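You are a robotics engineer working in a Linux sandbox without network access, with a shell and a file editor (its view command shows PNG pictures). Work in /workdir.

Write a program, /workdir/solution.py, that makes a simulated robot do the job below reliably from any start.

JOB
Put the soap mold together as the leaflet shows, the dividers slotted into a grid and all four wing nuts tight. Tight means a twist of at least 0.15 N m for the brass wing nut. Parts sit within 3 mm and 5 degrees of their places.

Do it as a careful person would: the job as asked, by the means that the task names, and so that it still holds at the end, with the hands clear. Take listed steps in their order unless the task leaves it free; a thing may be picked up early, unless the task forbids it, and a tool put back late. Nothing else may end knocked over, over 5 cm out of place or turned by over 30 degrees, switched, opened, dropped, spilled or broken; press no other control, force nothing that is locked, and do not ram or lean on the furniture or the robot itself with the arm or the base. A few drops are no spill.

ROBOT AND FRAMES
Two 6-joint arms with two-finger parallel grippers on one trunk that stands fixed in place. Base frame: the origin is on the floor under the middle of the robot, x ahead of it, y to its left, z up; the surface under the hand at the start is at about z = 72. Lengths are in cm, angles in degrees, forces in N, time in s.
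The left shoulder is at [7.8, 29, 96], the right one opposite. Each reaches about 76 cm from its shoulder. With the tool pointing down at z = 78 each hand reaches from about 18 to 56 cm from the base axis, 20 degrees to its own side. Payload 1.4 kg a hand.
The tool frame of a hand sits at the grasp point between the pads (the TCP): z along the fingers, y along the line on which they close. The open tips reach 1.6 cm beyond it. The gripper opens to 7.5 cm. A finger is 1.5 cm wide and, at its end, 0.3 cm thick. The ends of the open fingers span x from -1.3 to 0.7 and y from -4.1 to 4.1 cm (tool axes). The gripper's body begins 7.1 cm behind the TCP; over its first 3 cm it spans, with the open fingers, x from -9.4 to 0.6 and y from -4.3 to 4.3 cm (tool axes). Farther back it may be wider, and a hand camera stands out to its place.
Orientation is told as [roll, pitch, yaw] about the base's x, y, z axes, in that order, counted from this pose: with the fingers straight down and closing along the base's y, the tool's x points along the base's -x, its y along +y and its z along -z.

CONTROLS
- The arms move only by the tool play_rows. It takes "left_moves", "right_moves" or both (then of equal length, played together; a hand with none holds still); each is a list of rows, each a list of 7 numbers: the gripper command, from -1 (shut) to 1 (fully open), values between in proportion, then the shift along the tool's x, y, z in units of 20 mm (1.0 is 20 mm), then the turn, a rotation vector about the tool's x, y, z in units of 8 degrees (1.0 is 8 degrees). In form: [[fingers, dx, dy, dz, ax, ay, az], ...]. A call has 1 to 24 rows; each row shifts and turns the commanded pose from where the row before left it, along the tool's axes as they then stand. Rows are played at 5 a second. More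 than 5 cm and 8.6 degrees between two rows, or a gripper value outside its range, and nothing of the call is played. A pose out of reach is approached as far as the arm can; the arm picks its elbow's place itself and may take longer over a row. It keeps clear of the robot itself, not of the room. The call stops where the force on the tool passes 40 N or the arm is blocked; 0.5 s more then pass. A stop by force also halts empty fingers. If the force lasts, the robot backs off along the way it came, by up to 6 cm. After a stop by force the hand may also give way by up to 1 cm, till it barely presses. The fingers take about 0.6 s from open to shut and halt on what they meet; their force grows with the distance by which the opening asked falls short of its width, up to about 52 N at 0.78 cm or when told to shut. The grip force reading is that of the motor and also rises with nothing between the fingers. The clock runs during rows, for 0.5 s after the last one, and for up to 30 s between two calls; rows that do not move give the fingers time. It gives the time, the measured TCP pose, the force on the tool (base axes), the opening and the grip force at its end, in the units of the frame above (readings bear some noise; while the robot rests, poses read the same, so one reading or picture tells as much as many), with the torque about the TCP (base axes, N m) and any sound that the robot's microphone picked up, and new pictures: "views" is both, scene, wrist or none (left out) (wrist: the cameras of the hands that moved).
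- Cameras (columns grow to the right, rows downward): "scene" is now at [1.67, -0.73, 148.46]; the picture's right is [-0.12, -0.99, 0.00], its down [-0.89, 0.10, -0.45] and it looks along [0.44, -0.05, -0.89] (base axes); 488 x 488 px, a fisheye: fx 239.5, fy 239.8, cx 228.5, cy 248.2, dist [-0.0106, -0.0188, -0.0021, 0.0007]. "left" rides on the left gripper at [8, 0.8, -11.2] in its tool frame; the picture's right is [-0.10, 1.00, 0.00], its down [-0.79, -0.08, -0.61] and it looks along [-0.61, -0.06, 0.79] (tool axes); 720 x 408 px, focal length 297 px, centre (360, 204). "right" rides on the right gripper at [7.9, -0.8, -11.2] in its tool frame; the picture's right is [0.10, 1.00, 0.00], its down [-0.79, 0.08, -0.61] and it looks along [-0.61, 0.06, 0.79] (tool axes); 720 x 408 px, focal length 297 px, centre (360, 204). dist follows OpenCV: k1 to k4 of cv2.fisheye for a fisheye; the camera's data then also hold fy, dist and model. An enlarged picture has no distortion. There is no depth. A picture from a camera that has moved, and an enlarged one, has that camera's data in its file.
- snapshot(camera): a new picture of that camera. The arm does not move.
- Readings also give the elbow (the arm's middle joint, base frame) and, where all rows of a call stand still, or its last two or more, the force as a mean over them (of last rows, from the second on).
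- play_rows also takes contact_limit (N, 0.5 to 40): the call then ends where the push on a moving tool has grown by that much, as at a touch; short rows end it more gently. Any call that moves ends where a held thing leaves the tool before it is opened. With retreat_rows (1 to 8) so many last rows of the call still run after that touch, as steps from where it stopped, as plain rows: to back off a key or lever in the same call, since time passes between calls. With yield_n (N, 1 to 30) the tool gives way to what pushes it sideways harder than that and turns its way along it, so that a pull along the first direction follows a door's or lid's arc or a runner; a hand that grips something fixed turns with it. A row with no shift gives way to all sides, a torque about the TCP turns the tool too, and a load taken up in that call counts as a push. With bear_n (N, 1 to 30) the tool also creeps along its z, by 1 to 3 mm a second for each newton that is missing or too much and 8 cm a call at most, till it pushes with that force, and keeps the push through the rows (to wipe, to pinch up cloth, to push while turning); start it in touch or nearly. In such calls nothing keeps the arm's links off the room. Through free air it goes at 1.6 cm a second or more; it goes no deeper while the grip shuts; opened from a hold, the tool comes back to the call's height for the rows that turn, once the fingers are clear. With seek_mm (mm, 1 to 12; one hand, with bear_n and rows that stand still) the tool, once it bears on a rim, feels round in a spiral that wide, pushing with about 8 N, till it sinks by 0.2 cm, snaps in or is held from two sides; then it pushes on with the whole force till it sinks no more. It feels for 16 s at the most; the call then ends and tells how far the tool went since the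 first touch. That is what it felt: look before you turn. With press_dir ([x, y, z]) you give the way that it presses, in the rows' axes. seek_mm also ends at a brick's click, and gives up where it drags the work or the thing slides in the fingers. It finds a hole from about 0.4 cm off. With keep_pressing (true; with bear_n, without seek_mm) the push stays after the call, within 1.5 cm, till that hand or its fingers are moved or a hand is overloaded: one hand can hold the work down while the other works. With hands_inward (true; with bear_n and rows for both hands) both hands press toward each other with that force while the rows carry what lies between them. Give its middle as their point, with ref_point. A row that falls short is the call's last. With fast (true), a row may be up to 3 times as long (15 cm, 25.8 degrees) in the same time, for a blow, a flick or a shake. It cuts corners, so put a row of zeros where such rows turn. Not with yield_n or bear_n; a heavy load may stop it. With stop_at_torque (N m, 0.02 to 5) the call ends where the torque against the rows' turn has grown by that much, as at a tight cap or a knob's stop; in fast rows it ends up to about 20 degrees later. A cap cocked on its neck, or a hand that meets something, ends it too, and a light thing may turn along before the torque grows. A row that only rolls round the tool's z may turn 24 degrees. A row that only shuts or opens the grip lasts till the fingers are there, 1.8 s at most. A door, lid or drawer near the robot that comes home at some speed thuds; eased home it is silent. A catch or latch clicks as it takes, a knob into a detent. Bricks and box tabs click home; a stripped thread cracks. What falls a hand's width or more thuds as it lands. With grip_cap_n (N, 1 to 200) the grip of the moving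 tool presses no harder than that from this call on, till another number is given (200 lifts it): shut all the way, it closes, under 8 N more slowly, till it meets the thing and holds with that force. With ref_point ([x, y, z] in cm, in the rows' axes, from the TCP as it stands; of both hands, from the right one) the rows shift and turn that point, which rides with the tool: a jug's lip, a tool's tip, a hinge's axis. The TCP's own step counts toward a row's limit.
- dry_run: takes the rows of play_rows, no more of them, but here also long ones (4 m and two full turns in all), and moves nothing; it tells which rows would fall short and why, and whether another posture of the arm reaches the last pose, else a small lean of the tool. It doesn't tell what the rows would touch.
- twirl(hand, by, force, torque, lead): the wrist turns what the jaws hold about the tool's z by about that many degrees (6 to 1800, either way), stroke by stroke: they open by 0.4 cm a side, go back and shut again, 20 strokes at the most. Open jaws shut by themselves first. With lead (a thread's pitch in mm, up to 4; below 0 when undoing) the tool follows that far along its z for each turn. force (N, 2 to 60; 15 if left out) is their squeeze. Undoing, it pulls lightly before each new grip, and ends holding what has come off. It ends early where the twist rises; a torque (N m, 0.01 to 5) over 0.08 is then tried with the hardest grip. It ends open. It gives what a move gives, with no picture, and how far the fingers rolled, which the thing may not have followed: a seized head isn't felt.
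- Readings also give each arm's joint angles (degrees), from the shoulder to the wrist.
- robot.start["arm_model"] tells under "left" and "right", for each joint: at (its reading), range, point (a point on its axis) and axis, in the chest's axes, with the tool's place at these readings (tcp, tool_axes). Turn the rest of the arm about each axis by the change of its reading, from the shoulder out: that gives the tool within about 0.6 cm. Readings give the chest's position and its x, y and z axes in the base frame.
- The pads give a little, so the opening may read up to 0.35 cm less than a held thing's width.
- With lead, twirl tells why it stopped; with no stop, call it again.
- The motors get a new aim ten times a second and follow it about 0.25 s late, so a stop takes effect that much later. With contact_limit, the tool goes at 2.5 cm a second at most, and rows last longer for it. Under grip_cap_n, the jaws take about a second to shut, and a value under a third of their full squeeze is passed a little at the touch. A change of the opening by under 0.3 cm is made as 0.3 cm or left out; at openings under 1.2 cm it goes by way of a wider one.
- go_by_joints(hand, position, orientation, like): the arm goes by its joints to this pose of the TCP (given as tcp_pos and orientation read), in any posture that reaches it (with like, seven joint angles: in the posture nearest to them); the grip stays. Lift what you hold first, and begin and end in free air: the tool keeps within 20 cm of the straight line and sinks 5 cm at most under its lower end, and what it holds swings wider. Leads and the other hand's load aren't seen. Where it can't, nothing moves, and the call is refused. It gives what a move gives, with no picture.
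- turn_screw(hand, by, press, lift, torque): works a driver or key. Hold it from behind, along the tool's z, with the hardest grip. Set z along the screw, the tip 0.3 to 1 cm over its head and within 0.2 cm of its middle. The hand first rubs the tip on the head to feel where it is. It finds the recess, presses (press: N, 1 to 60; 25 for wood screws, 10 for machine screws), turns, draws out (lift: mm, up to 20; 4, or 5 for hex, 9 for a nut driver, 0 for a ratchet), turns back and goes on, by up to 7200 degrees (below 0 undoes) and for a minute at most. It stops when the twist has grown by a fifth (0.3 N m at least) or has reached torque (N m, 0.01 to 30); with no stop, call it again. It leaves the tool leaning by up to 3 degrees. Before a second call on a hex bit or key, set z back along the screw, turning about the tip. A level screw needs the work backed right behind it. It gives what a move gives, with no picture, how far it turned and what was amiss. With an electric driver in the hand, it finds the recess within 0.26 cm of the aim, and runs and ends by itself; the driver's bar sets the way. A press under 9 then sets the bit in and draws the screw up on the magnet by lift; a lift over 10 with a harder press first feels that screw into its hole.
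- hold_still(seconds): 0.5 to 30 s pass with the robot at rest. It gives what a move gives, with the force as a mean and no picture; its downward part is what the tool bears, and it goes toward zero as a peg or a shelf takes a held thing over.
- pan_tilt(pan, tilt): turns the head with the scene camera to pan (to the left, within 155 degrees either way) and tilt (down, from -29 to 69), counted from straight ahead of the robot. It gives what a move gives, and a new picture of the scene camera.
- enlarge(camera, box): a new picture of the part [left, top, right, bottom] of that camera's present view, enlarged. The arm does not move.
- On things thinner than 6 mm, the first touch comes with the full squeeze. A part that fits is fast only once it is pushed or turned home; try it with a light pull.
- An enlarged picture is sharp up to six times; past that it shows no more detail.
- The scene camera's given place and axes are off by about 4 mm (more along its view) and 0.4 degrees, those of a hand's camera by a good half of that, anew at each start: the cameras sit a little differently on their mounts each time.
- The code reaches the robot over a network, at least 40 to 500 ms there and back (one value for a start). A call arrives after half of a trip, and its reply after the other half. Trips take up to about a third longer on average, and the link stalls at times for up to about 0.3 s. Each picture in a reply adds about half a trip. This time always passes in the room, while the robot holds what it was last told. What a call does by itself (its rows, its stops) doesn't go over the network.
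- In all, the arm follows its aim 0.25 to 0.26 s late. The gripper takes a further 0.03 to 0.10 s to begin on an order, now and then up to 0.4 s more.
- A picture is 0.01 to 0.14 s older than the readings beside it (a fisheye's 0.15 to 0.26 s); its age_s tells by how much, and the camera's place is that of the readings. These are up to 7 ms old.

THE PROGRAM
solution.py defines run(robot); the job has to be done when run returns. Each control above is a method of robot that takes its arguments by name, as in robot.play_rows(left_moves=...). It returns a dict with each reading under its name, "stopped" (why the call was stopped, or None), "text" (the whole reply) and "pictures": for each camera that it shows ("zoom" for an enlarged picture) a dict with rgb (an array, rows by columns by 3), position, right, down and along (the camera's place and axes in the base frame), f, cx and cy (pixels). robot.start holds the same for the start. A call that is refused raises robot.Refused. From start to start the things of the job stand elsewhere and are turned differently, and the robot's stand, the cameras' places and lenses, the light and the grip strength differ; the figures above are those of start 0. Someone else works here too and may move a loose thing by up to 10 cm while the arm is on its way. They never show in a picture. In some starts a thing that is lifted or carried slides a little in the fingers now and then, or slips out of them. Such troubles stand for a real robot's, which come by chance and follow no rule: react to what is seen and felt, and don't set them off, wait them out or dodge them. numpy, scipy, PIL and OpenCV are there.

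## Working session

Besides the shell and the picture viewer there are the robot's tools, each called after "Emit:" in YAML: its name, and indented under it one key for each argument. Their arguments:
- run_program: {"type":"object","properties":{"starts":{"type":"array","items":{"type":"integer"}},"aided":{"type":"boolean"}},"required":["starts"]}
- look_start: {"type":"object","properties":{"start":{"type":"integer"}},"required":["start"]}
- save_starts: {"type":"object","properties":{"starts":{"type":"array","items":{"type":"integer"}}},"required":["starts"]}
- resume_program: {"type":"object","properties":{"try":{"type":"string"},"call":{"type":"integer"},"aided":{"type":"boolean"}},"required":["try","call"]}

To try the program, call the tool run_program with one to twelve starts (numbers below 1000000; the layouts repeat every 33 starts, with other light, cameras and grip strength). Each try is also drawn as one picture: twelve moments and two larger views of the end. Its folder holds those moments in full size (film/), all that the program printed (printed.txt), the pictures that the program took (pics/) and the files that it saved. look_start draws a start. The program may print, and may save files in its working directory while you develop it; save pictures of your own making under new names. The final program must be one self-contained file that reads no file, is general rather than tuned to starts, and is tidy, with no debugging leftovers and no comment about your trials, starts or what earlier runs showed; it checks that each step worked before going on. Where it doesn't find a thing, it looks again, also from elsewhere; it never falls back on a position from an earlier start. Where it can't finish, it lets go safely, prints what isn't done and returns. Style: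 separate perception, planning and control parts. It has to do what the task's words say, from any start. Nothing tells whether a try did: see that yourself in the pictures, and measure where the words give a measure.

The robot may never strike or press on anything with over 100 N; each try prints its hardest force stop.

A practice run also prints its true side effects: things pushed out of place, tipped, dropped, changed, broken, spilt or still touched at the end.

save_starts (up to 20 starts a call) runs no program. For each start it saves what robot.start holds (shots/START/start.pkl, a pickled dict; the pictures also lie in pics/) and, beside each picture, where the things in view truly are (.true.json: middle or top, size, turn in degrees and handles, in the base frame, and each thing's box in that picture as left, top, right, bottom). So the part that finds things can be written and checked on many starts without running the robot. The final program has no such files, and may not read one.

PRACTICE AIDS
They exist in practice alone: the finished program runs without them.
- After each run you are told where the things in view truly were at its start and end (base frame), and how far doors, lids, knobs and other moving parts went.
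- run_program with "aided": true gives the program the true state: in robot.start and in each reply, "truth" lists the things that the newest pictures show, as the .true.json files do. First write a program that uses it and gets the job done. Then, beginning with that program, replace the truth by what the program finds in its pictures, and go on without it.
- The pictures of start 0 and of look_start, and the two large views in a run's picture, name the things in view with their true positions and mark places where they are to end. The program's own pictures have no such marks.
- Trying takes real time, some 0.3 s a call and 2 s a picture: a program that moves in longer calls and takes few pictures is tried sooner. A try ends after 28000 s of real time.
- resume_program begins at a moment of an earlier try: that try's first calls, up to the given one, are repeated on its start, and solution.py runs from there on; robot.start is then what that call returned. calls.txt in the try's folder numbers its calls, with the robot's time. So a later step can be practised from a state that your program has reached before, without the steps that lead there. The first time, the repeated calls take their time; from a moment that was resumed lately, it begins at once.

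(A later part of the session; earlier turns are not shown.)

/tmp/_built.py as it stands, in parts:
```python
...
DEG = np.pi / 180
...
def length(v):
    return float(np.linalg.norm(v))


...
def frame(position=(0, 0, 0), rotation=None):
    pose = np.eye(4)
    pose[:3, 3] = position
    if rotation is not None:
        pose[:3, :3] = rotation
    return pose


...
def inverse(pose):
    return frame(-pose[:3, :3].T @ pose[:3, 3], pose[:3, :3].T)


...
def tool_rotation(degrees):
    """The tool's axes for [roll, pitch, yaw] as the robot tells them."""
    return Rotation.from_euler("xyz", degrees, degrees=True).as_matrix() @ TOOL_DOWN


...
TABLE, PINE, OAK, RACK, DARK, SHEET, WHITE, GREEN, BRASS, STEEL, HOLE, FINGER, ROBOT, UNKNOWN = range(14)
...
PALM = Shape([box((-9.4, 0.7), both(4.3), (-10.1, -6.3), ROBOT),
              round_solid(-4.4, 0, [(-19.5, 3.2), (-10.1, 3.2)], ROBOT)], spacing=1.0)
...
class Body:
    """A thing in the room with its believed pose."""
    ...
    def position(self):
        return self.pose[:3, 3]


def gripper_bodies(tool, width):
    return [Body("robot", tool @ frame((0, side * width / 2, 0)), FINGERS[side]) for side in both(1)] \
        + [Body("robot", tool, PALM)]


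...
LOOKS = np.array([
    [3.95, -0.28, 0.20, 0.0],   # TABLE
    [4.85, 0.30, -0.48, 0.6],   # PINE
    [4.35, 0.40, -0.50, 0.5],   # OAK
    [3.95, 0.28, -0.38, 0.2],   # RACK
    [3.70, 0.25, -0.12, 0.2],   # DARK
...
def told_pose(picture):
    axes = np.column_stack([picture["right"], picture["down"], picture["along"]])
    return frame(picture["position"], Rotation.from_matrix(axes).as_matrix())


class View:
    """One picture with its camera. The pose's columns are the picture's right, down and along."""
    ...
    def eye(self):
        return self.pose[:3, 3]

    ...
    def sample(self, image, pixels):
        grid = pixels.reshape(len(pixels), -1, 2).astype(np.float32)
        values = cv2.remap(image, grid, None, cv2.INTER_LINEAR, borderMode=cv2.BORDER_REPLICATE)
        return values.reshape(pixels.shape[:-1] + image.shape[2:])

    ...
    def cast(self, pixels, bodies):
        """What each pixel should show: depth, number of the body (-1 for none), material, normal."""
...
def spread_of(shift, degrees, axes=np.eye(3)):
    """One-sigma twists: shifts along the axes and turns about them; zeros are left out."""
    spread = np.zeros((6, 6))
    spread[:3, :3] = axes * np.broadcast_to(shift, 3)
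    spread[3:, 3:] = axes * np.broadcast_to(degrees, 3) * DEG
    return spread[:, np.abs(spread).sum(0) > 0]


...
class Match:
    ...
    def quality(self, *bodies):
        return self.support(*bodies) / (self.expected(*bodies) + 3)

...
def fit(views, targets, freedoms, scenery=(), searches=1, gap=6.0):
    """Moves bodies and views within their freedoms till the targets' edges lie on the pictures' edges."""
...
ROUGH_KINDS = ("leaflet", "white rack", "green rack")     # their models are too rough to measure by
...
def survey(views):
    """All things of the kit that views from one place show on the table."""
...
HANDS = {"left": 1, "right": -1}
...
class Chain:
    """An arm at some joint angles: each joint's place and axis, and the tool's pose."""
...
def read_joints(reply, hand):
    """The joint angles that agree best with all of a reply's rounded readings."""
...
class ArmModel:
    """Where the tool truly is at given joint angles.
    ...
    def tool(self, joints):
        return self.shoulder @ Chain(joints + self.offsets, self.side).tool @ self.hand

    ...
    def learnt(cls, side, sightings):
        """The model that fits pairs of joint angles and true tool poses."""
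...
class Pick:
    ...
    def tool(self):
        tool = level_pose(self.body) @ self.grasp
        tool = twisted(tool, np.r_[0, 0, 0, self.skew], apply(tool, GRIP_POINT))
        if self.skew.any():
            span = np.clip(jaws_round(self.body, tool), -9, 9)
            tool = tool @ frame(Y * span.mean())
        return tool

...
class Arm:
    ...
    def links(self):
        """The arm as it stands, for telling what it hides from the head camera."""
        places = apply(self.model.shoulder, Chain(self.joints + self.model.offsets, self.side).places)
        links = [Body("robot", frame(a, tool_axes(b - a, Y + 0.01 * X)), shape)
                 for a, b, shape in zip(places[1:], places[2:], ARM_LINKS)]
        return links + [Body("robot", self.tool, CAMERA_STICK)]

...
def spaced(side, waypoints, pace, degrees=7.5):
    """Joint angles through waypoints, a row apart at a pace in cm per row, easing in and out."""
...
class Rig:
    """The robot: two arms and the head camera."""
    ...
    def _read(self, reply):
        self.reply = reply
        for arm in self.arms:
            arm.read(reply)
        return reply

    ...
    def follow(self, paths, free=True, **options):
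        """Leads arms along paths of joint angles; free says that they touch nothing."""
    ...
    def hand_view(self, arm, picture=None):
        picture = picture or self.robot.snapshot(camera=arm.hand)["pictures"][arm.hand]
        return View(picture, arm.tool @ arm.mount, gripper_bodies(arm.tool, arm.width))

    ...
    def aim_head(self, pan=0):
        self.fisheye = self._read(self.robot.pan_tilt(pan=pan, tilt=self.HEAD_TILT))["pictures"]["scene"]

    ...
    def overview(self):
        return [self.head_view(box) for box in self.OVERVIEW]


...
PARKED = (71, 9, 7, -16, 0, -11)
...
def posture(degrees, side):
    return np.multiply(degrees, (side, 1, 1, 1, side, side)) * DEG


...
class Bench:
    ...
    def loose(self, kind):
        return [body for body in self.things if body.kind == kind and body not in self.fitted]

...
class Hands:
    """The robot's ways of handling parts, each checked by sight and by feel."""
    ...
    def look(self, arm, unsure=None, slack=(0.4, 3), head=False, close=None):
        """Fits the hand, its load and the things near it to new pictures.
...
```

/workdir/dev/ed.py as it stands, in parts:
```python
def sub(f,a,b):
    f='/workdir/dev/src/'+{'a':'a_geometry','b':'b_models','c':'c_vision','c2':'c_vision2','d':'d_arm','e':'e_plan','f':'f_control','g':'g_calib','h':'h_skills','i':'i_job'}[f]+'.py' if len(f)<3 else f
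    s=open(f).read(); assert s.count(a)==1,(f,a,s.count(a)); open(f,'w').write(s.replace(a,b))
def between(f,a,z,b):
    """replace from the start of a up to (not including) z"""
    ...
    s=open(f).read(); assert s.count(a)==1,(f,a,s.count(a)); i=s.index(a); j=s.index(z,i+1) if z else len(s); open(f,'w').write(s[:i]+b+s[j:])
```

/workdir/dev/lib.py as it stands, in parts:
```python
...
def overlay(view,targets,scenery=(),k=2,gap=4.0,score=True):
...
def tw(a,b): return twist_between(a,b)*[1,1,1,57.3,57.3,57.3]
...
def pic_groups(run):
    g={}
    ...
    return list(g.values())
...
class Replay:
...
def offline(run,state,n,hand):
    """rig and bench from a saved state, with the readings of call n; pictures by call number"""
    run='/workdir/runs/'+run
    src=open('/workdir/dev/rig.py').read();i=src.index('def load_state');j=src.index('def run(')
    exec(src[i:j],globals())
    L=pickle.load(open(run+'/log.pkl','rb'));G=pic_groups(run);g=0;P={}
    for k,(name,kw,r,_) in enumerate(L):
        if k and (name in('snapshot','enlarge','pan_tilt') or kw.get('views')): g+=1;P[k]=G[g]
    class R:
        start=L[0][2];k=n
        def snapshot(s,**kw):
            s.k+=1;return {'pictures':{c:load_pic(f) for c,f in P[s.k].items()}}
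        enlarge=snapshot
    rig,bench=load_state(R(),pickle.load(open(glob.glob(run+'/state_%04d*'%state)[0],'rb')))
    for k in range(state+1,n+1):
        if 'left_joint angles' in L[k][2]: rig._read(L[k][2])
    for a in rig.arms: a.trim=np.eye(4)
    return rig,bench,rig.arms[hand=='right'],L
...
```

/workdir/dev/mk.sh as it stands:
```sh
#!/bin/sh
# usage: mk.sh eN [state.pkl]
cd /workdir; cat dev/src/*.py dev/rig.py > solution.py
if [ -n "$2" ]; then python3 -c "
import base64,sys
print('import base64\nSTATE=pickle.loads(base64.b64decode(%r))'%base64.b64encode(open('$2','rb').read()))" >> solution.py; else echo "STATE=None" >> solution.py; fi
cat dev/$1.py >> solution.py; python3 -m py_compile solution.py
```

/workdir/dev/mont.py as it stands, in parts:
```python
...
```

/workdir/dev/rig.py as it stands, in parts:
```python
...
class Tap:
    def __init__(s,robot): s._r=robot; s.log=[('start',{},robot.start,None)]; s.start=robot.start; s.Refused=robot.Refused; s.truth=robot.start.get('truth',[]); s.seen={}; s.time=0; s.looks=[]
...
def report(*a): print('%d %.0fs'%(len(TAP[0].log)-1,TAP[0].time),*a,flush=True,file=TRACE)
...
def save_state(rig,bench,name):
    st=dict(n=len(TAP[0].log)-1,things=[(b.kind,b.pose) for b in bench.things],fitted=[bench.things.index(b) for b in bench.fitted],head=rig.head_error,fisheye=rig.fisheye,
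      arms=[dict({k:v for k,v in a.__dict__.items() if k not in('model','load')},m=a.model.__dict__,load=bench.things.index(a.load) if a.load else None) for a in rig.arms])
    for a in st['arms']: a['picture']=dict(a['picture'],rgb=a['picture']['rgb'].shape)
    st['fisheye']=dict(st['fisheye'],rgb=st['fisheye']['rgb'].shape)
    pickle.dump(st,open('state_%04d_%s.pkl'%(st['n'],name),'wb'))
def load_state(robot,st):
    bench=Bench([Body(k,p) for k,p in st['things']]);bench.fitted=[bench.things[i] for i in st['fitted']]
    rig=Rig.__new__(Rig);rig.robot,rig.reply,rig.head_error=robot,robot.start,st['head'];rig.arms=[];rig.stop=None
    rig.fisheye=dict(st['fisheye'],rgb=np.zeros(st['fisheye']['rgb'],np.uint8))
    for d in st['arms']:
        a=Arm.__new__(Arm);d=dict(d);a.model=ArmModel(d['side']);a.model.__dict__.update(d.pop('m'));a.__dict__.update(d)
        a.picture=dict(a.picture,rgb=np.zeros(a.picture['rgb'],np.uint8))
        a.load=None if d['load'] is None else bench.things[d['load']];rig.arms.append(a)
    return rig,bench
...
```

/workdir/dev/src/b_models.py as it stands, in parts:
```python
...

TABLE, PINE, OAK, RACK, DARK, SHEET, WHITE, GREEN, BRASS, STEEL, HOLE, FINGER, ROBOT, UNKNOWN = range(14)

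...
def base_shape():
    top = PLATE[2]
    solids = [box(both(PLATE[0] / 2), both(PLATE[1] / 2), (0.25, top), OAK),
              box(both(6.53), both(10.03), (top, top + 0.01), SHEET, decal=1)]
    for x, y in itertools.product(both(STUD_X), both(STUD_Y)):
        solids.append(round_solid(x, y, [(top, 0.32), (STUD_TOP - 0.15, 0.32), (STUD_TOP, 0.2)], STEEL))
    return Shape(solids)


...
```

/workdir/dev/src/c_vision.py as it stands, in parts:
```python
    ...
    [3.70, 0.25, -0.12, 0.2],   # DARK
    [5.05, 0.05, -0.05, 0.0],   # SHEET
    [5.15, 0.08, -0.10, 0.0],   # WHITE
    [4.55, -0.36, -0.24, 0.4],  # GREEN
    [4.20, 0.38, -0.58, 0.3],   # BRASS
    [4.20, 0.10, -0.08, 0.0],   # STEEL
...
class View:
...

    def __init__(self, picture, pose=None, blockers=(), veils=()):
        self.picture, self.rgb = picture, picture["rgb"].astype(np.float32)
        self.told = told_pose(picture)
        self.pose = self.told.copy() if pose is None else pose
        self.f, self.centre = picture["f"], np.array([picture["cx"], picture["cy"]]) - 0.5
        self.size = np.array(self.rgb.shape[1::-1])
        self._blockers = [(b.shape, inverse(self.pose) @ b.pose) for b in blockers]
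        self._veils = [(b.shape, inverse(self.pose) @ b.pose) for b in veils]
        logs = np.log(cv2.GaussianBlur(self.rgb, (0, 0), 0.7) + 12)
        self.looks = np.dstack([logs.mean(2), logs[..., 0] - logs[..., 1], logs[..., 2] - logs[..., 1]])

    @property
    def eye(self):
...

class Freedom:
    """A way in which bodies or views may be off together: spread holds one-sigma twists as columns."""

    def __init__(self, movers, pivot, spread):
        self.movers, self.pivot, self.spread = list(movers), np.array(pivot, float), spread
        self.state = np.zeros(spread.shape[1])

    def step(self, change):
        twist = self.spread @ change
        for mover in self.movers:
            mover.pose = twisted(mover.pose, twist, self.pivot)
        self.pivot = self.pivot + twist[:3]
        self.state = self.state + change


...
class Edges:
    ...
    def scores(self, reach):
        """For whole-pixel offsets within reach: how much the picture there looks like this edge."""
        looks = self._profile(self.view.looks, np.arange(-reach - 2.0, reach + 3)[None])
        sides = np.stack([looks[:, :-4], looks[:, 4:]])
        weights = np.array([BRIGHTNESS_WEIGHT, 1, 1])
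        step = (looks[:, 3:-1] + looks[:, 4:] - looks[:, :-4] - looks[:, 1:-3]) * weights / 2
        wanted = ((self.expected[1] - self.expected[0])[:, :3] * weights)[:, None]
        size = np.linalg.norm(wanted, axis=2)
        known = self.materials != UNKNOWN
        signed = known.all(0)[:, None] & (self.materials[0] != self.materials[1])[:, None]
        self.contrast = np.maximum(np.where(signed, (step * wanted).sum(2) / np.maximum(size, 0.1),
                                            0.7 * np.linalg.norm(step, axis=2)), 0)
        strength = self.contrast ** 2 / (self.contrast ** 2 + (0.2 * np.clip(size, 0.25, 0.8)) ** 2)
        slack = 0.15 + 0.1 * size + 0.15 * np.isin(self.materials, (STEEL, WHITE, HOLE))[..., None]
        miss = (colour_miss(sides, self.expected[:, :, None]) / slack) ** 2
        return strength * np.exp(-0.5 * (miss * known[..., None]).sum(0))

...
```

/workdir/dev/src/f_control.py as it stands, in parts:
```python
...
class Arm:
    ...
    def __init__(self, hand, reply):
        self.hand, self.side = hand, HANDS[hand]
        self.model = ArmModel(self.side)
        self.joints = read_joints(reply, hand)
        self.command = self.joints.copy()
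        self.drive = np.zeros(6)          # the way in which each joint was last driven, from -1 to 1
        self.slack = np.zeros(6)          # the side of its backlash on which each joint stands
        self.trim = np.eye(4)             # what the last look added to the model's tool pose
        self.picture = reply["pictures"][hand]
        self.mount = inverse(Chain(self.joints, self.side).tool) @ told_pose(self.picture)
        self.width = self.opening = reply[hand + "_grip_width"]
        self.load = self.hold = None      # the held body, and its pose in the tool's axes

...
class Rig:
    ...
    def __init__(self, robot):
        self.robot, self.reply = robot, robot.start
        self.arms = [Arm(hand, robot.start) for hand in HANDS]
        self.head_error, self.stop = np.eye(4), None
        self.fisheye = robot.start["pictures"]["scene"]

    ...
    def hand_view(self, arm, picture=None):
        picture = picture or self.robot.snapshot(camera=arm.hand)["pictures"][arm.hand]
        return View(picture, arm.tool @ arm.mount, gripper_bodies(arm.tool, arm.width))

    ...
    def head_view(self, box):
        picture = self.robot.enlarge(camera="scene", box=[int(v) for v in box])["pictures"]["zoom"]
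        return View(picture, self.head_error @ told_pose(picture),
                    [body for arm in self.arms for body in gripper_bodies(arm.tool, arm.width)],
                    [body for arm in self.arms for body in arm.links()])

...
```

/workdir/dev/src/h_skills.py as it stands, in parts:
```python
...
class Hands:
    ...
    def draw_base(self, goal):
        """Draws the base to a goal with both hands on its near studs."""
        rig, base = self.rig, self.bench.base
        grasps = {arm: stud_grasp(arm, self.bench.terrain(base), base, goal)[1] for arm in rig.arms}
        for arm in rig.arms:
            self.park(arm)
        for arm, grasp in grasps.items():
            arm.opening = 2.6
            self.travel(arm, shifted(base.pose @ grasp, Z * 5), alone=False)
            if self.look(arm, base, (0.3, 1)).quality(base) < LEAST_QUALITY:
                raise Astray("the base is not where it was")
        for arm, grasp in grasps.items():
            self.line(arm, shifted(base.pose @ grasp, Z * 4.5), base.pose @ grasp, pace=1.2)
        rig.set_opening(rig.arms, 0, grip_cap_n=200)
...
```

```bash
cd /workdir/dev; cat > p.py <<'E'
from ed import *
sub('b','TABLE, PINE, OAK, RACK, DARK, SHEET, WHITE, GREEN, BRASS, STEEL, HOLE, FINGER, ROBOT, UNKNOWN = range(14)',
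 'TABLE, PINE, OAK, RACK, DARK, GREEN, WHITE, SHEET, LINER, BRASS, STEEL, HOLE, FINGER, ROBOT, UNKNOWN = range(15)')
sub('b','(top, top + 0.01), SHEET, decal=1)','(top, top + 0.01), LINER, decal=1)')
sub('c','''    [5.05, 0.05, -0.05, 0.0],   # SHEET
    [5.15, 0.08, -0.10, 0.0],   # WHITE
    [4.55, -0.36, -0.24, 0.4],  # GREEN
''','''    [4.55, -0.32, -0.24, 0.4],  # GREEN
    [5.25, 0.04, -0.04, 0.0],   # WHITE
    [5.05, 0.05, -0.05, 0.0],   # SHEET
    [4.50, 0.07, -0.08, 0.0],   # LINER
''')
sub('c','def __init__(self, picture, pose=None, blockers=(), veils=()):','def __init__(self, picture, pose=None, blockers=(), veils=(), tint=(0, 0, 0)):')
sub('c','''logs[..., 2] - logs[..., 1]])
''','''logs[..., 2] - logs[..., 1]])
        self.looks -= np.float32(tint)
''')
sub('c','''        signed = known.all(0)[:, None] & (self.materials[0] != self.materials[1])[:, None]
        self.contrast = np.maximum(np.where(signed, (step * wanted).sum(2) / np.maximum(size, 0.1),
                                            0.7 * np.linalg.norm(step, axis=2)), 0)
''','''        signed = (known.all(0) & (self.materials[0] != self.materials[1]))[:, None] & (size > 0.15)
        hue = wanted * (0, 1, 1)
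        along = np.maximum((step * wanted).sum(2) / np.maximum(size, 0.1),
                           (step * hue).sum(2) / np.maximum(np.linalg.norm(hue, axis=2), 0.3))
        self.contrast = np.maximum(np.where(signed, along, 0.7 * np.linalg.norm(step, axis=2)), 0)
''')
sub('c','''class Freedom:''','''def tint_of(views, things):
    """A camera's colour cast, from what its views show of the upward faces of known things."""
    materials, looks = [], []
    for view in views:
        pixels = 3.0 + 6 * np.argwhere(np.ones(view.size // 6))
        _, _, material, normal = view.cast(pixels, things + view.blockers + view.veils)
        materials.append(np.where(normal[:, 2] > 0.9, material, UNKNOWN))
        looks.append(view.sample(view.looks, pixels[:, None])[:, 0])
    materials, looks = np.concatenate(materials), np.concatenate(looks)
    casts = [np.median(looks[materials == m], 0) - LOOKS[m, :3] for m in (TABLE, PINE, OAK, RACK, DARK, GREEN)
             if (materials == m).sum() > 10]
    return np.median(casts, 0) * (0, 1, 1)


class Freedom:''')
sub('f','''        self.picture = reply["pictures"][hand]
''','''        self.picture, self.tint = reply["pictures"][hand], np.zeros(3)
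''')
sub('f','self.head_error, self.stop = np.eye(4), None','self.head_error, self.tint, self.stop = np.eye(4), np.zeros(3), None')
sub('f','return View(picture, arm.tool @ arm.mount, gripper_bodies(arm.tool, arm.width))','return View(picture, arm.tool @ arm.mount, gripper_bodies(arm.tool, arm.width), tint=arm.tint)')
sub('f','[body for arm in self.arms for body in arm.links()])','[body for arm in self.arms for body in arm.links()], self.tint)')
sub('g','''    for arm in rig.arms:
        arm.model = ArmModel.learnt(arm.side, [(q, view.pose @''','''    rig.tint = rig.tint + tint_of(head_views, things)
    for arm in rig.arms:
        arm.tint = tint_of([view for _, view in sights[arm]], things)
        arm.model = ArmModel.learnt(arm.side, [(q, view.pose @''')
sub('/workdir/dev/rig.py',"head=rig.head_error,","head=rig.head_error,tint=rig.tint,")
sub('/workdir/dev/rig.py',"rig.arms=[];rig.stop=None","rig.arms=[];rig.stop=None;rig.tint=st.get('tint',np.array([0,.05,.02]))")
sub('/workdir/dev/rig.py',"        a.load=None if d","        a.tint=d.get('tint',np.array([0,.05,0]) if d['side']>0 else np.array([0,-.12,.11]))\n        a.load=None if d")
E
python3 p.py; python3 t35.py
```

```text
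259 0.66 [ 0.05  0.02 -0.02] pitch 1.3 true 1.6 roll 0.4 tilt 2 [0.01 0.01 0.03]
267 0.66 [-0.01 -0.02  0.02] pitch 0.2 true 0.3 roll -0.8 tilt 1 [0.01 0.01 0.03]
270 0.67 [ 0.05 -0.01 -0.  ] pitch 1.6 true 1.6 roll -1.9 tilt 2 [0.01 0.01 0.03]
276 0.65 [0.06 0.01 0.01] pitch 2.2 true 2.4 roll -1.8 tilt 3 [0.01 0.01 0.03]
279 0.64 [ 0.05  0.01 -0.04] pitch 2.6 true 2.6 roll -2.5 tilt 4 [0.01 0.01 0.03]
282 0.64 [-0.04  0.04  0.01] pitch 2.1 true 2.1 roll -2.1 tilt 3 [0.01 0.01 0.03]
285 0.6 [ 0.05  0.04 -0.02] pitch 0.3 true 0.5 roll -1.3 tilt 1 [0.01 0.01 0.03]
288 0.56 [-0.03  0.   -0.  ] pitch 0.3 true -0.0 roll -1.4 tilt 1 [0.01 0.01 0.03]
299 0.67 [-0.01 -0.04 -0.03] pitch 0.8 true 0.3 roll 0.4 tilt 0 [0.01 0.01 0.03]
307 0.66 [ 0.08 -0.01 -0.03] pitch 0.5 true 0.3 roll -0.1 tilt 0 [0.01 0.01 0.02]
315 0.66 [ 0.04 -0.03  0.01] pitch 0.1 true 0.5 roll -0.9 tilt 1 [0.01 0.01 0.02]
318 0.6 [ 0.05 -0.08  0.05] pitch 0.2 true 0.3 roll -0.8 tilt 1 [0.01 0.01 0.02]
321 0.59 [ 0.03 -0.08  0.15] pitch 0.6 true -0.0 roll -1.4 tilt 2 [0.01 0.01 0.03]
324 0.59 [ 0.09 -0.01  0.14] pitch 0.5 true -0.0 roll -2.2 tilt 3 [0.01 0.01 0.03]
337 0.53 [-0.08 -0.04  0.18] pitch 0.4 true 0.8 roll 0.6 tilt 1 [0.02 0.02 0.1 ]
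345 0.53 [-0.09 -0.06  0.08] pitch 1.2 true 1.2 roll 1.0 tilt 2 [0.02 0.01 0.11]
349 0.52 [ 0.12 -0.02  0.09] pitch 4.4 true 1.2 roll 1.3 tilt 1 [0.02 0.02 0.13]
352 0.5 [-0.11 -0.03 -0.31] pitch 0.4 true 1.6 roll 1.7 tilt 2 [0.09 0.02 0.19]
355 0.64 [-0.21  0.01 -0.01] pitch 2.9 true 1.6 roll 2.1 tilt 2 [0.26 0.02 0.19]
358 0.56 [-0.15  0.01 -0.2 ] pitch 1.4 true 2.0 roll 2.6 tilt 3 [0.11 0.02 0.2 ]
369 0.5 [-0.1  -0.05  0.11] pitch 4.9 true 1.2 roll 0.3 tilt 1 [0.02 0.01 0.11]
377 0.54 [-0.05 -0.08 -0.13] pitch 1.4 true 2.0 roll 0.8 tilt 2 [0.02 0.01 0.1 ]
385 0.47 [-0.42  0.02 -0.33] pitch 0.3 true 2.8 roll 1.9 tilt 3 [0.07 0.01 0.14]
388 0.49 [-0.06 -0.02 -0.17] pitch 0.3 true 2.0 roll 1.9 tilt 3 [0.08 0.02 0.17]
391 0.65 [-0.32 -0.02 -0.24] pitch 1.5 true 2.0 roll 2.3 tilt 3 [0.28 0.02 0.18]
402 0.42 [-0.16 -0.08  0.15] pitch 4.0 true 0.8 roll 0.6 tilt 1 [0.03 0.02 0.16]
406 0.51 [-0.07 -0.06  0.18] pitch 1.2 true 1.6 roll 0.6 tilt 2 [0.02 0.02 0.11]
414 0.4 [-0.59 -0.09 -0.16] pitch 0.4 true 2.8 roll 1.2 tilt 3 [0.03 0.02 0.15]
417 0.55 [-0.16 -0.1   0.34] pitch 3.3 true 3.2 roll 1.8 tilt 4 [0.03 0.02 0.13]
420 0.51 [ 0.09 -0.1  -0.11] pitch 1.2 true 3.2 roll 2.0 tilt 4 [0.03 0.02 0.16]
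423 0.53 [-0.09 -0.05  0.31] pitch 2.7 true 2.8 roll 1.2 tilt 3 [0.03 0.02 0.13]
431 0.53 [ 0.19 -0.04 -0.37] pitch 1.0 true 4.0 roll 1.8 tilt 4 [0.03 0.02 0.13]
434 0.5 [-0.01 -0.07  0.05] pitch 4.0 true 4.0 roll 2.2 tilt 5 [0.03 0.02 0.13]
437 0.45 [-0.45 -0.14 -0.02] pitch 2.2 true 4.8 roll 1.2 tilt 5 [0.1  0.02 0.23]
440 0.52 [ 0.07 -0.06 -0.29] pitch 0.2 true 4.0 roll 0.9 tilt 5 [0.03 0.02 0.14]
448 0.48 [-0.12 -0.15  0.24] pitch 4.6 true 4.0 roll 1.4 tilt 4 [0.03 0.02 0.13]
451 0.49 [ 0.07 -0.08 -0.06] pitch 0.2 true 4.4 roll 1.5 tilt 5 [0.03 0.02 0.14]
[0.17 0.06 0.17]
```

```bash
cd /workdir/dev; cat > t37.py <<'E'
from lib import *
run=sys.argv[1]
robot=Replay(run);rig=Rig(robot)
rig.follow({a:spaced(a.side,[a.joints,posture(PARKED,a.side)],3.5) for a in rig.arms})
rig.aim_head();V=rig.overview();things=survey(V)
print([(b.kind,b.position[:2]) for b in things if 'wall' in b.kind])
cv2.imwrite('/tmp/m.png',np.hstack([overlay(v,things,k=1) for v in V]))
E
python3 t37.py 027_start7
```

```text
[('long wall', array([56.03, 18.67])), ('long wall', array([54.97, 12.97])), ('short wall', array([ 61.23, -36.08])), ('short wall', array([ 70.67, -32.99]))]
```

View /tmp/m.png

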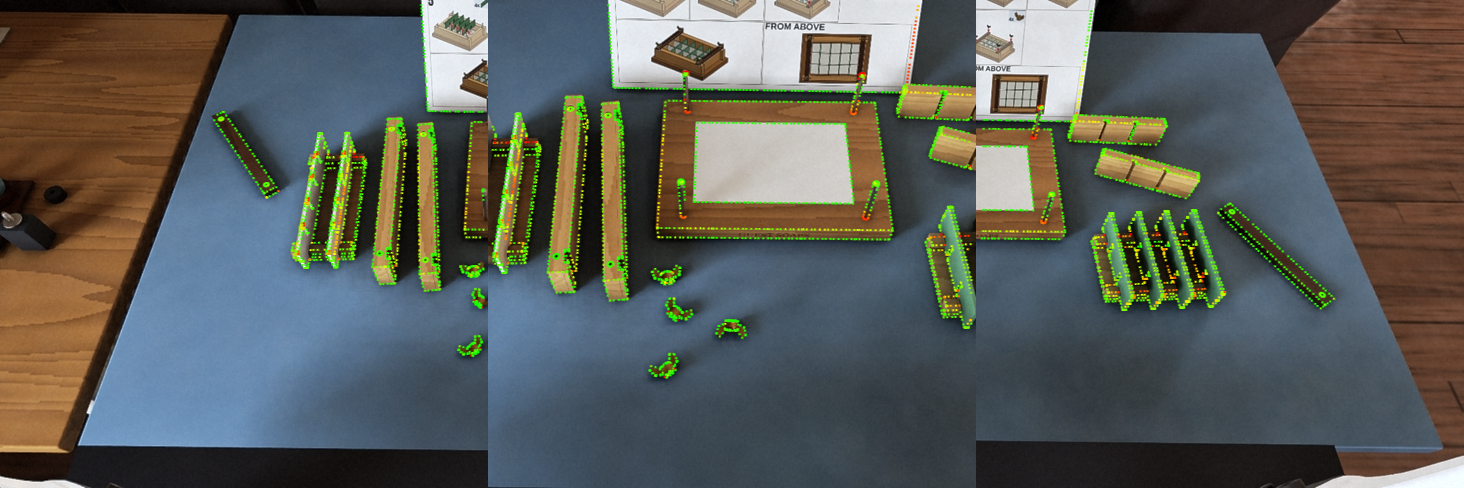

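```bash
cd /workdir; python3 dev/mont.py /tmp/m.png 2 0.8 runs/027_start7/look_0218_0.jpg runs/027_start7/look_0230_0.jpg runs/027_start7/look_0232_0.jpg runs/027_start7/look_0224_0.jpg; grep -E "^21[4-8] |^23[01] " runs/027_start7/calls.txt | cut -c1-200; python3 - <<'E'
import pickle
L=pickle.load(open('/workdir/runs/027_start7/log.pkl','rb'))
for n in (217,229,231): print(L[n][2].get('right_tcp_pos'),L[n][2].get('right_orientation'))
E
```

```text
214 388.9 s play_rows
215 402.5 s play_rows
216 404.2 s play_rows
217 409.6 s play_rows
218 409.8 s snapshot
230 432.3 s snapshot
231 436.9 s play_rows
[60.63, -38.43, 79.92] [-5.4, -37.6, 74.7]
[59.84, -38.02, 79.31] [-3.8, -37.7, 73.9]
[61.12, -38.23, 80.09] [-6.0, -38.0, 75.4]
```

View /tmp/m.png

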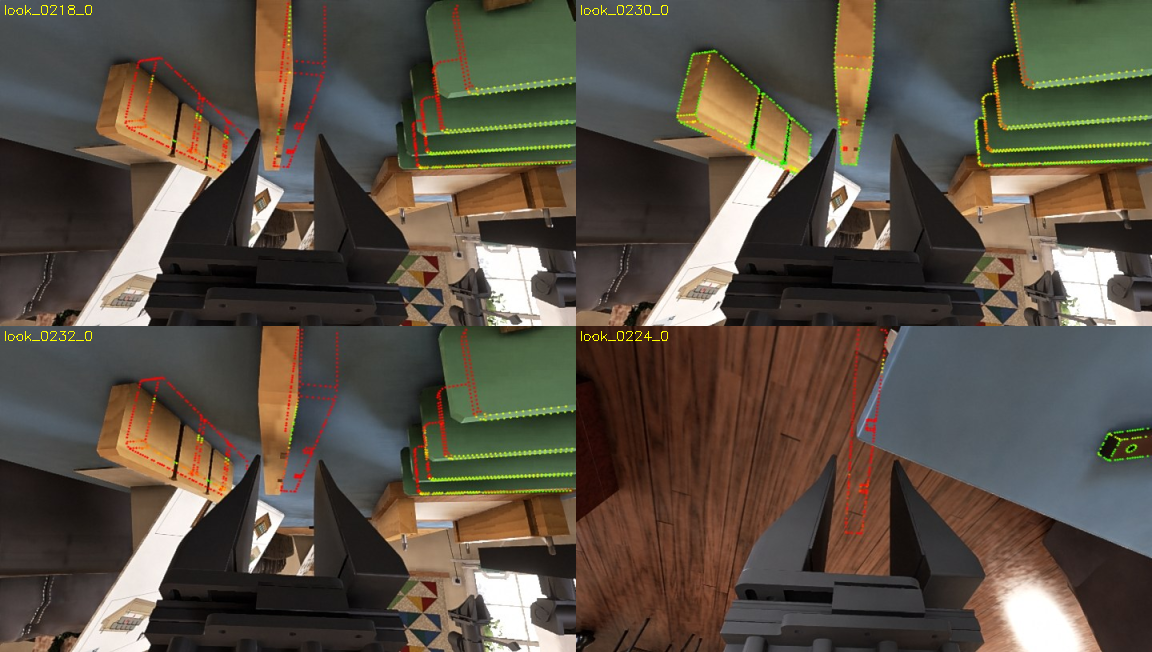

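```bash
cd /workdir/dev; cat > t38.py <<'E'
from lib import *
ims=[]
for n in (217,229,231):
    rig,bench,arm,L=offline('027_start7',214,n,'right')
    body=min(bench.loose('short wall'),key=lambda b:b.position[0])
    print(arm.joints/DEG,arm.tool[:3,3],tw(Chain(arm.joints,-1).tool,arm.tool))
    v=rig.hand_view(arm);ims.append(overlay(v,bench.things[1:],k=1));rig.robot.k-=1
    H=Hands(rig,bench);t=arm.tool;m=H.look(arm,body,(.4,2.5));print(m.quality(body),tw(t,arm.tool))
    hand=Body('robot',t,PALM);v.pose=t@arm.mount
    m=fit([v],[b for b in bench.things if b.kind not in ROUGH_KINDS],[Freedom([v,hand],hand.position,spread_of(.8,1.5))],bench.things,searches=3);print(m.quality(),tw(t,hand.pose))
cv2.imwrite('/tmp/m.png',np.hstack(ims))
E
python3 t38.py
```

```text
[-15.67  73.47 -58.7  -21.26  37.5   86.31] [ 60.69 -38.22  79.56] [ 0.06  0.21 -0.35  1.19  3.33 -1.35]
0.04052335928373594 [-0.05 -0.31 -0.44  0.11  0.58 -0.07]
0.31155425444699275 [-1.3   0.47 -1.28  0.69  2.93  0.11]
[-15.47  71.47 -53.43 -23.29  37.5   86.3 ] [ 59.91 -37.79  78.98] [ 0.06  0.22 -0.33  1.16  3.33 -1.34]
0.5716699942015483 [-0.25  0.07 -0.21  0.08  0.46 -0.07]
0.34909990785843936 [-0.25  0.07 -0.21  0.11  0.48 -0.09]
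[-15.5   75.76 -63.5  -19.17  38.03  86.41] [ 61.26 -38.05  79.73] [ 0.13  0.2  -0.36  1.14  3.18 -1.32]
0.040826955109163836 [-0.04 -0.23 -0.6  -0.14  0.89 -0.12]
0.2714199740680751 [-1.18  0.71 -1.52  0.55  3.22  0.67]
```

```bash
cd /workdir/dev; python3 - <<'E'
from lib import *
import glob
for run in ('027_start7','027_start11','027_start0'):
  L=pickle.load(open('/workdir/runs/%s/log.pkl'%run,'rb'));G=pic_groups('/workdir/runs/'+run);g=0
  M={h:inverse(Chain(read_joints(L[0][2],h),HANDS[h]).tool)@told_pose(L[0][2]['pictures'][h]) for h in HANDS}
  last=L[0][2];E=[]
  for k,(name,kw,r,_) in enumerate(L):
    if k and (name in('snapshot','enlarge','pan_tilt') or kw.get('views')): g+=1
    if name=='snapshot':
        h=kw['camera'];p=json.load(open(G[g][h][:-4]+'.json'));q=read_joints(last,h)
        d=tw(Chain(q,HANDS[h]).tool,told_pose(p)@inverse(M[h]));E.append(length(d[:3]))
        if length(d[:3])>.08: print(run,k,d,q/DEG,len(L[k-1][1].get(h+'_moves',[])))
        if k==218 and run.endswith('7'): print(list(r.keys()),r['text'][:300],L[k-1][2]['text'][:900])
    if 'left_joint angles' in r: last=r
  print(np.percentile(E,[50,90,99]))
E
```

```text
027_start7 27 [ 0.03  0.11 -0.03 -0.23  0.13 -0.  ] [ 11.06  20.12  34.86 -53.95   9.15  88.52] 3
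027_start7 30 [-0.08  0.08 -0.04  0.04 -0.09 -0.  ] [-36.25  56.99 -25.05 -31.52  -0.37 -45.39] 5
027_start7 124 [ 0.01  0.17  0.02 -0.17 -0.11  0.07] [-48.69  52.7  -10.93 -41.84  -0.74 -86.49] 3
027_start7 133 [ 0.03 -0.1   0.12  0.1  -0.08 -0.02] [ -51.07   54.05   13.61 -117.9   -29.22   66.81] 3
027_start7 142 [0.13 0.09 0.   0.01 0.04 0.04] [-31.36  46.03   1.31 -46.02  -0.59  83.88] 3
027_start7 151 [ 0.03 -0.09  0.09 -0.01  0.   -0.  ] [ 31.5   77.75 -46.51 -13.84 -54.35 -21.61] 3
027_start7 156 [0.06 0.04 0.03 0.   0.02 0.03] [-29.9   60.73 -47.29 -26.16   6.79  27.9 ] 4
027_start7 158 [-0.02  0.1  -0.   -0.11 -0.13  0.17] [ 14.2   58.5  -43.65 -18.19   0.43 -12.93] 22
027_start7 177 [-0.07  0.03  0.01 -0.02 -0.23 -0.09] [-52.05  38.76 -11.28 -26.51  -1.09 -40.02] 19
027_start7 183 [-0.06  0.05  0.03 -0.07 -0.06  0.04] [-52.17  40.36  -9.41 -29.72  -0.41 -39.89] 5
027_start7 197 [-0.21  0.09 -0.29  0.2   0.25  0.02] [-33.4   60.02 -52.48 -17.89 -17.61 -57.11] 22
027_start7 205 [-0.08 -0.    0.06 -0.04 -0.24 -0.01] [-33.14  60.97 -52.36 -18.72 -17.5  -56.63] 1
027_start7 218 [-0.18  0.03 -0.15  0.08  0.54  0.11] [-15.67  73.47 -58.7  -21.26  37.5   86.31] 23
['stopped', 'text', 'taken', 'truth'] taken time: 409.6
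left_tcp_pos: [13.92, 55.73, 97.11]
left_orientation: [-0.1, -0.2, 60.3]
left_ft_force: [1.1, 2.0, 0.5]
left_ft_torque: [0.06, -0.05, -0.02]
left_grip_width: 3.36
left_gripper_force: 0.0
left_joint angles: [-71.2, 8.6, 0.0, 97.3, 73.9, 89.9, -10.9]
left_elbow: [7.91, 35.61, 122.09]
right_tcp_pos: [60.63, -38.43, 79.92]
right_orientation: [-5.4, -37.6, 74.7]
right_ft_force: [-7.9, 3.0, 0.2]
right_ft_torque: [-0.08, -0.05, 0.02]
right_grip_width: 3.45
right_gripper_force: 0.0
right_joint angles: [-15.7, 73.4, 0.0, 31.4, 68.7, 52.5, -86.3]
right_elbow: [32.3, -37.38, 103.5]
right joints allow a turn about the tool's z of: [0.0, -30.0]
chest position: [0.0, -0.03, 96.0]
chest axes: [[1.0, 0.0, 0.0], [0.0, 1.0, 0.0], [0.0, 0.0, 1.0]]
head pan, tilt: [0.1, 58.1]
027_start7 230 [ 0.08 -0.02  0.12  0.01 -0.18  0.07] [-15.47  71.47 -53.43 -23.29  37.5   86.3 ] 23
027_start7 232 [-0.05 -0.01  0.29 -0.24 -0.08  0.07] [-15.5   75.76 -63.5  -19.17  38.03  86.41] 5
027_start7 244 [-0.44  0.1  -0.31  0.34  0.98  0.09] [-15.54  73.25 -57.98 -21.67  37.09  86.3 ] 23
027_start7 250 [-0.15  0.04 -0.19  0.11  0.32  0.06] [-15.35  72.84 -56.89 -21.76  37.59  85.88] 23
[0.07 0.24 0.48]
027_start11 31 [ 0.03 -0.04 -0.08 -0.17 -0.18 -0.05] [ 65.58  72.1  -24.77 -99.01  22.88 110.29] 3
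027_start11 58 [ 0.03  0.03  0.08  0.08 -0.12  0.05] [ -31.11   32.67   63.83 -122.76   55.26  -28.96] 3
027_start11 97 [ 0.02 -0.06 -0.1  -0.14 -0.18  0.03] [ 66.3   72.13 -24.98 -99.88  21.9  104.57] 3
027_start11 120 [-0.06 -0.07  0.03 -0.05  0.01 -0.02] [ -8.98  67.73 -48.81 -19.38   1.8    3.8 ] 15
027_start11 153 [ 0.04  0.    0.08 -0.13 -0.21  0.09] [-35.55  56.71 -42.36 -19.38  -5.91 -52.67] 1
027_start11 161 [ 0.   -0.1   0.04 -0.05 -0.22 -0.04] [-35.33  56.43 -43.24 -18.81  -6.19 -53.19] 1
027_start11 174 [-0.07 -0.06 -0.   -0.1  -0.07  0.01] [ 11.73  22.86  34.09 -54.01  -1.36  59.85] 20
027_start11 233 [ 0.09 -0.07 -0.01 -0.01  0.06 -0.06] [ 53.6   61.96 -46.89 -26.23 -16.67 -48.27] 5
027_start11 296 [ 0.02  0.03  0.1  -0.08 -0.19  0.05] [ 10.6   66.09 -41.53 -22.99  -0.3  -10.63] 3
027_start11 430 [-0.06  0.08  0.   -0.07 -0.05  0.17] [ 41.96  55.81 -33.41 -23.55  -1.68 -39.08] 5
[0.05 0.09 0.12]
027_start0 31 [ 0.04 -0.04  0.07  0.08  0.06 -0.1 ] [ 47.1   61.04  -7.88 -13.44 -42.97 -52.85] 3
027_start0 120 [ 0.02 -0.13  0.03  0.02  0.17 -0.04] [ -8.28  64.21 -34.68 -46.77   2.66  -1.91] 3
027_start0 155 [-0.09 -0.03 -0.01  0.17 -0.04  0.07] [-37.45  59.26 -48.33 -21.18 -15.15 -56.89] 1
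027_start0 160 [-0.09 -0.05  0.01  0.14 -0.06  0.02] [-37.85  58.07 -44.9  -24.76 -13.69 -56.09] 5
027_start0 166 [-0.09 -0.03 -0.02  0.21 -0.09  0.03] [-37.88  57.66 -44.11 -25.46 -13.99 -56.42] 21
027_start0 195 [-0.01  0.09 -0.02 -0.15  0.06  0.09] [  9.96   3.63  56.3  -59.61  11.83  83.13] 3
027_start0 232 [-0.07  0.01 -0.04  0.17 -0.04  0.01] [-56.69  44.83  -2.75 -42.78  -0.02 -39.51] 17
027_start0 253 [-0.01  0.04 -0.07 -0.1   0.   -0.01] [ -19.01   67.26  -47.62  -20.37   -0.73 -100.18] 5
027_start0 257 [-0.01 -0.09  0.02 -0.03 -0.06 -0.1 ] [-18.87  68.24 -45.33 -22.66  -0.04 -99.97] 3
027_start0 341 [ 0.07 -0.06  0.01 -0.02  0.03 -0.09] [ 50.51  58.01 -41.23 -21.61  -6.88 -48.91] 2
027_start0 372 [-0.07  0.07 -0.24  0.12  0.05  0.09] [ 50.52  59.46 -43.9  -22.69  -7.31 -49.63] 1
027_start0 398 [-0.    0.   -0.12  0.    0.03  0.02] [ 50.3   62.44 -48.9  -20.36  -8.02 -49.36] 1
027_start0 401 [ 0.08 -0.1  -0.08 -0.05  0.02 -0.15] [ 50.66  60.28 -44.3  -23.85  -8.31 -49.02] 3
[0.04 0.09 0.17]
```

```bash
cd /workdir; cat > dev/e19.py <<'E'
def go(robot):
    rig=Rig(robot);arm=rig.arms[1]
    rig.follow({a:spaced(a.side,[a.joints,posture(PARKED,a.side)],3.5) for a in rig.arms})
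    for q in ([-15.67,63.47,-58.7,-11.26,37.5,86.31],[-15,50,-45,-10,0,0],[15,40,-25,-15,0,0],[-15.67,65.47,-63.7,-11.26,37.5,86.31],[15,30,0,-30,0,40]):
        rig.follow({arm:spaced(arm.side,[arm.joints,np.array([0,20,-10,-20,0,0])*DEG],3.5)})
        rig.follow({arm:spaced(arm.side,[arm.joints,np.array(q)*DEG],2.0)})
        report('at',arm.joints/DEG,arm.tool[:3,3],rig.reply['right_ft_force'],rig.stop)
        t=arm.tool;im=None
        for k in range(6):
            if k<2 or k==5:
                p=robot.snapshot(camera='right')['pictures']['right']
                g=cv2.cvtColor(p['rgb'],cv2.COLOR_RGB2GRAY)[:150].astype(np.float32)
                report('  snap',tw(t,told_pose(p)@inverse(arm.mount)),p.get('age_s'),None if im is None else np.round(cv2.phaseCorrelate(im,g)[0],1));im=g
            else:
                r=robot.hold_still(seconds=.5);rig._read(r);report('  hold',tw(t,arm.tool),arm.joints/DEG,r['right_ft_force'])
E
sh dev/mk.sh e19
```

```text
(no output)
```

Emit:
run_program:
  starts: [7]
  aided: true

```text
start 7: the program ran to its end; ended at 54 s after 41 calls; force stops 0; side effects: none; picture: runs/028_start7/film.png
truly, at the start (base frame, cm): long mold wall middle [54.3, 12.9, 74.5], turned 6.0 degrees; short mold wall middle [61.0, -35.8, 74.5], turned -109.0 degrees; dark clamp bar middle [47.4, -53.3, 72.6], turned 32.0 degrees; long mold wall middle [55.2, 18.6, 74.5], turned 3.0 degrees; short mold wall middle [70.3, -32.6, 74.5], turned -93.0 degrees; dark clamp bar middle [64.8, 43.5, 72.6], turned -142.0 degrees; long white divider middle [54.5, 29.9, 75.0], turned 2.0 degrees; long white divider middle [54.7, 25.7, 75.0], turned 2.0 degrees; short green divider middle [44.5, -28.3, 75.0], turned 3.0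 degrees; short green divider middle [44.7, -32.5, 75.0], turned 3.0 degrees; short green divider middle [44.9, -36.7, 75.0], turned 3.0 degrees; short green divider middle [45.1, -40.9, 75.0], turned 3.0 degrees; brass wing nut middle [32.4, 5.6, 72.7], turned 128.0 degrees; brass wing nut middle [36.9, -1.7, 72.7], turned -93.0 degrees; brass wing nut middle [39.3, 4.5, 72.7], turned 54.0 degrees; brass wing nut middle [44.0, 5.9, 72.7], turned 102.0 degrees
truly, at the end (base frame, cm): long mold wall middle [54.3, 12.9, 74.5], turned 6.0 degrees; short mold wall middle [61.0, -35.8, 74.5], turned -109.0 degrees; long mold wall middle [55.2, 18.6, 74.5], turned 3.0 degrees; short mold wall middle [70.3, -32.6, 74.5], turned -93.0 degrees; dark clamp bar middle [64.8, 43.5, 72.6], turned -142.0 degrees; long white divider middle [54.5, 29.9, 75.0], turned 2.0 degrees; long white divider middle [54.7, 25.7, 75.0], turned 2.0 degrees; short green divider middle [44.5, -28.3, 75.0], turned 3.0 degrees; short green divider middle [44.7, -32.5, 75.0], turned 3.0 degrees; short green divider middle [44.9, -36.7, 75.0], turned 3.0 degrees; short green divider middle [45.1, -40.9, 75.0], turned 3.0 degrees; brass wing nut middle [32.4, 5.6, 72.7], turned 128.0 degrees; brass wing nut middle [36.9, -1.7, 72.7], turned -93.0 degrees; brass wing nut middle [39.3, 4.5, 72.7], turned 54.0 degrees; brass wing nut middle [44.0, 5.9, 72.7], turned 102.0 degrees; wide divider holder middle [44.8, -34.6, 73.0], turned -87.0 degrees
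wall 42 s, cpu 1 s, 42 calls
```

```bash
cd /workdir; cat runs/028_start7/trace.txt | sed 's/  */ /g; s/\[ /[/g; s/ \]/]/g; s/0\.\([0-9]\)/.\1/g'
```

```text
3 10s at [-15.72 63.21 -58.05 -11.41 37.3 86.39] [58.59 -37.91 88.52] [-9.8, 4.5, -1.5] None
4 10s snap [-.01 -.09 -.01 .08 -0. .04] .113 None
5 10s snap [-.01 -.09 -.01 .08 -.01 .04] .134 [0. -0.]
6 12s hold [.02 -.02 .05 -.03 -.07 -.02] [-15.73 63.21 -58.17 -11.37 37.28 86.37] [-7.0, 2.5, -.6]
7 13s hold [.02 -.02 .05 -.03 -.07 -.02] [-15.72 63.21 -58.18 -11.39 37.28 86.37] [-8.1, 3.5, -2.1]
8 14s hold [.03 -.02 .06 -.04 -.08 -.02] [-15.73 63.22 -58.2 -11.38 37.26 86.37] [-6.6, 3.3, -.9]
9 14s snap [.01 -.11 .01 .07 -.04 .02] .107 [.4 -0.]
11 20s at [-15.09 49.93 -45.15 -9.98 -.09 -.24] [49.39 -41.63 92.63] [-1.1, 2.4, -2.6] None
12 20s snap [-.07 -.07 .08 -.18 .08 -.07] .117 None
13 20s snap [-.05 -.06 .09 -.19 .05 -.08] .105 [-.1 -.1]
14 22s hold [-.03 -.03 .08 -.05 .04 -.02] [-15.12 49.92 -45.33 -9.77 -.14 -.21] [-6.4, 1.8, -2.2]
15 24s hold [-.03 -.03 .08 -.05 .02 -.02] [-15.12 49.92 -45.33 -9.79 -.14 -.21] [-6.4, 2.9, -1.5]
16 25s hold [-.03 -.04 .08 -.06 .02 -.03] [-15.13 49.92 -45.34 -9.8 -.15 -.2] [-5.9, 2.5, -1.5]
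17 25s snap [-.05 -.08 .08 -.19 .04 -.1] .122 [.2 -.2]
19 30s at [15.16 39.39 -24.32 -15.52 .01 .02] [44.4 -19.65 91.78] [-1.9, -1.1, .8] None
20 30s snap [-.03 .06 -.02 .01 .12 .16] .117 None
21 30s snap [-.03 .06 -.02 .01 .12 .17] .125 [-0. -0.]
22 31s hold [-.01 .01 -.01 -.01 .03 .01] [15.17 39.4 -24.32 -15.51 .02 .01] [-3.4, -1.1, -.7]
23 33s hold [-.01 .01 -.01 -.01 .03 .01] [15.17 39.4 -24.32 -15.51 .02 .01] [-4.6, -1.2, -.3]
24 34s hold [-.01 .01 -.01 0. .03 .01] [15.18 39.4 -24.32 -15.51 .03 0.] [-3.3, -1.2, -.3]
25 34s snap [-.03 .07 -.03 .02 .11 .18] .105 [-.2 -.1]
27 39s at [-15.77 63.9 -6.26 -12.94 37.29 86.44] [59.8 -38.3 89.05] [-5.7, 2.8, -2.1] None
28 39s snap [.02 -.11 .06 -.15 -.09 .04] .115 None
29 39s snap [.17 -.14 .31 -.28 -.54 .02] .123 [8.5 -7.5]
30 41s hold [.22 -.08 .35 -.26 -.63 -.02] [-15.75 63.98 -61.15 -12.82 37.11 86.39] [-7.4, 2.8, -1.4]
31 42s hold [.22 -.08 .36 -.26 -.65 -.02] [-15.75 63.98 -61.16 -12.83 37.13 86.39] [-7.5, 2.9, -1.5]
32 43s hold [.23 -.08 .36 -.27 -.66 -.03] [-15.75 63.99 -61.19 -12.82 37.12 86.38] [-7.5, 2.6, -2.0]
33 43s snap [.18 -.15 .32 -.28 -.56 .01] .106 [.1 -0.]
35 49s at [14.92 3.09 -.3 -3.05 0. 39.9] [41.74 -23.45 87.92] [.5, .1, 2.2] None
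36 49s snap [-.05 .06 -.07 -.04 .16 .2] .12 None
37 49s snap [-.07 .06 -.07 -.04 .17 .2] .107 [-.1 0.]
38 51s hold [-.01 -0. -.01 -0. .02 0.] [14.92 3.09 -.27 -3.05 .01 39.89] [1.0, -.2, 1.6]
39 52s hold [-.02 -0. -.02 -0. .03 0.] [14.93 3.09 -.25 -3.06 .01 39.89] [-.3, .0, 1.5]
40 54s hold [-.03 .01 -.03 -0. .05 .01] [14.94 3.09 -.23 -3.07 .03 39.88] [-.4, -.2, 1.6]
41 54s snap [-.08 .07 -.1 -.05 .21 .22] .11 [-.6 0.]
```

```bash
cd /workdir; cat > dev/e19.py <<'E'
def go(robot):
    r=robot.start;t=frame(r['right_tcp_pos'],tool_rotation(r['right_orientation']));im=None;M=None
    for k in range(10):
        if k%2==0 or k==1:
            p=robot.snapshot(camera='right')['pictures']['right']
            M=inverse(t)@told_pose(p) if M is None else M
            g=cv2.cvtColor(p['rgb'],cv2.COLOR_RGB2GRAY)[:150].astype(np.float32)
            report('  snap',tw(t,told_pose(p)@inverse(M)),p.get('age_s'),None if im is None else np.round(cv2.phaseCorrelate(im,g)[0],1));im=g
        else:
            r=robot.hold_still(seconds=.5);report('  hold',read_joints(r,'right')/DEG,r['right_tcp_pos'],r['right_ft_force'])
E
sh dev/mk.sh e19
```

```text
(no output)
```

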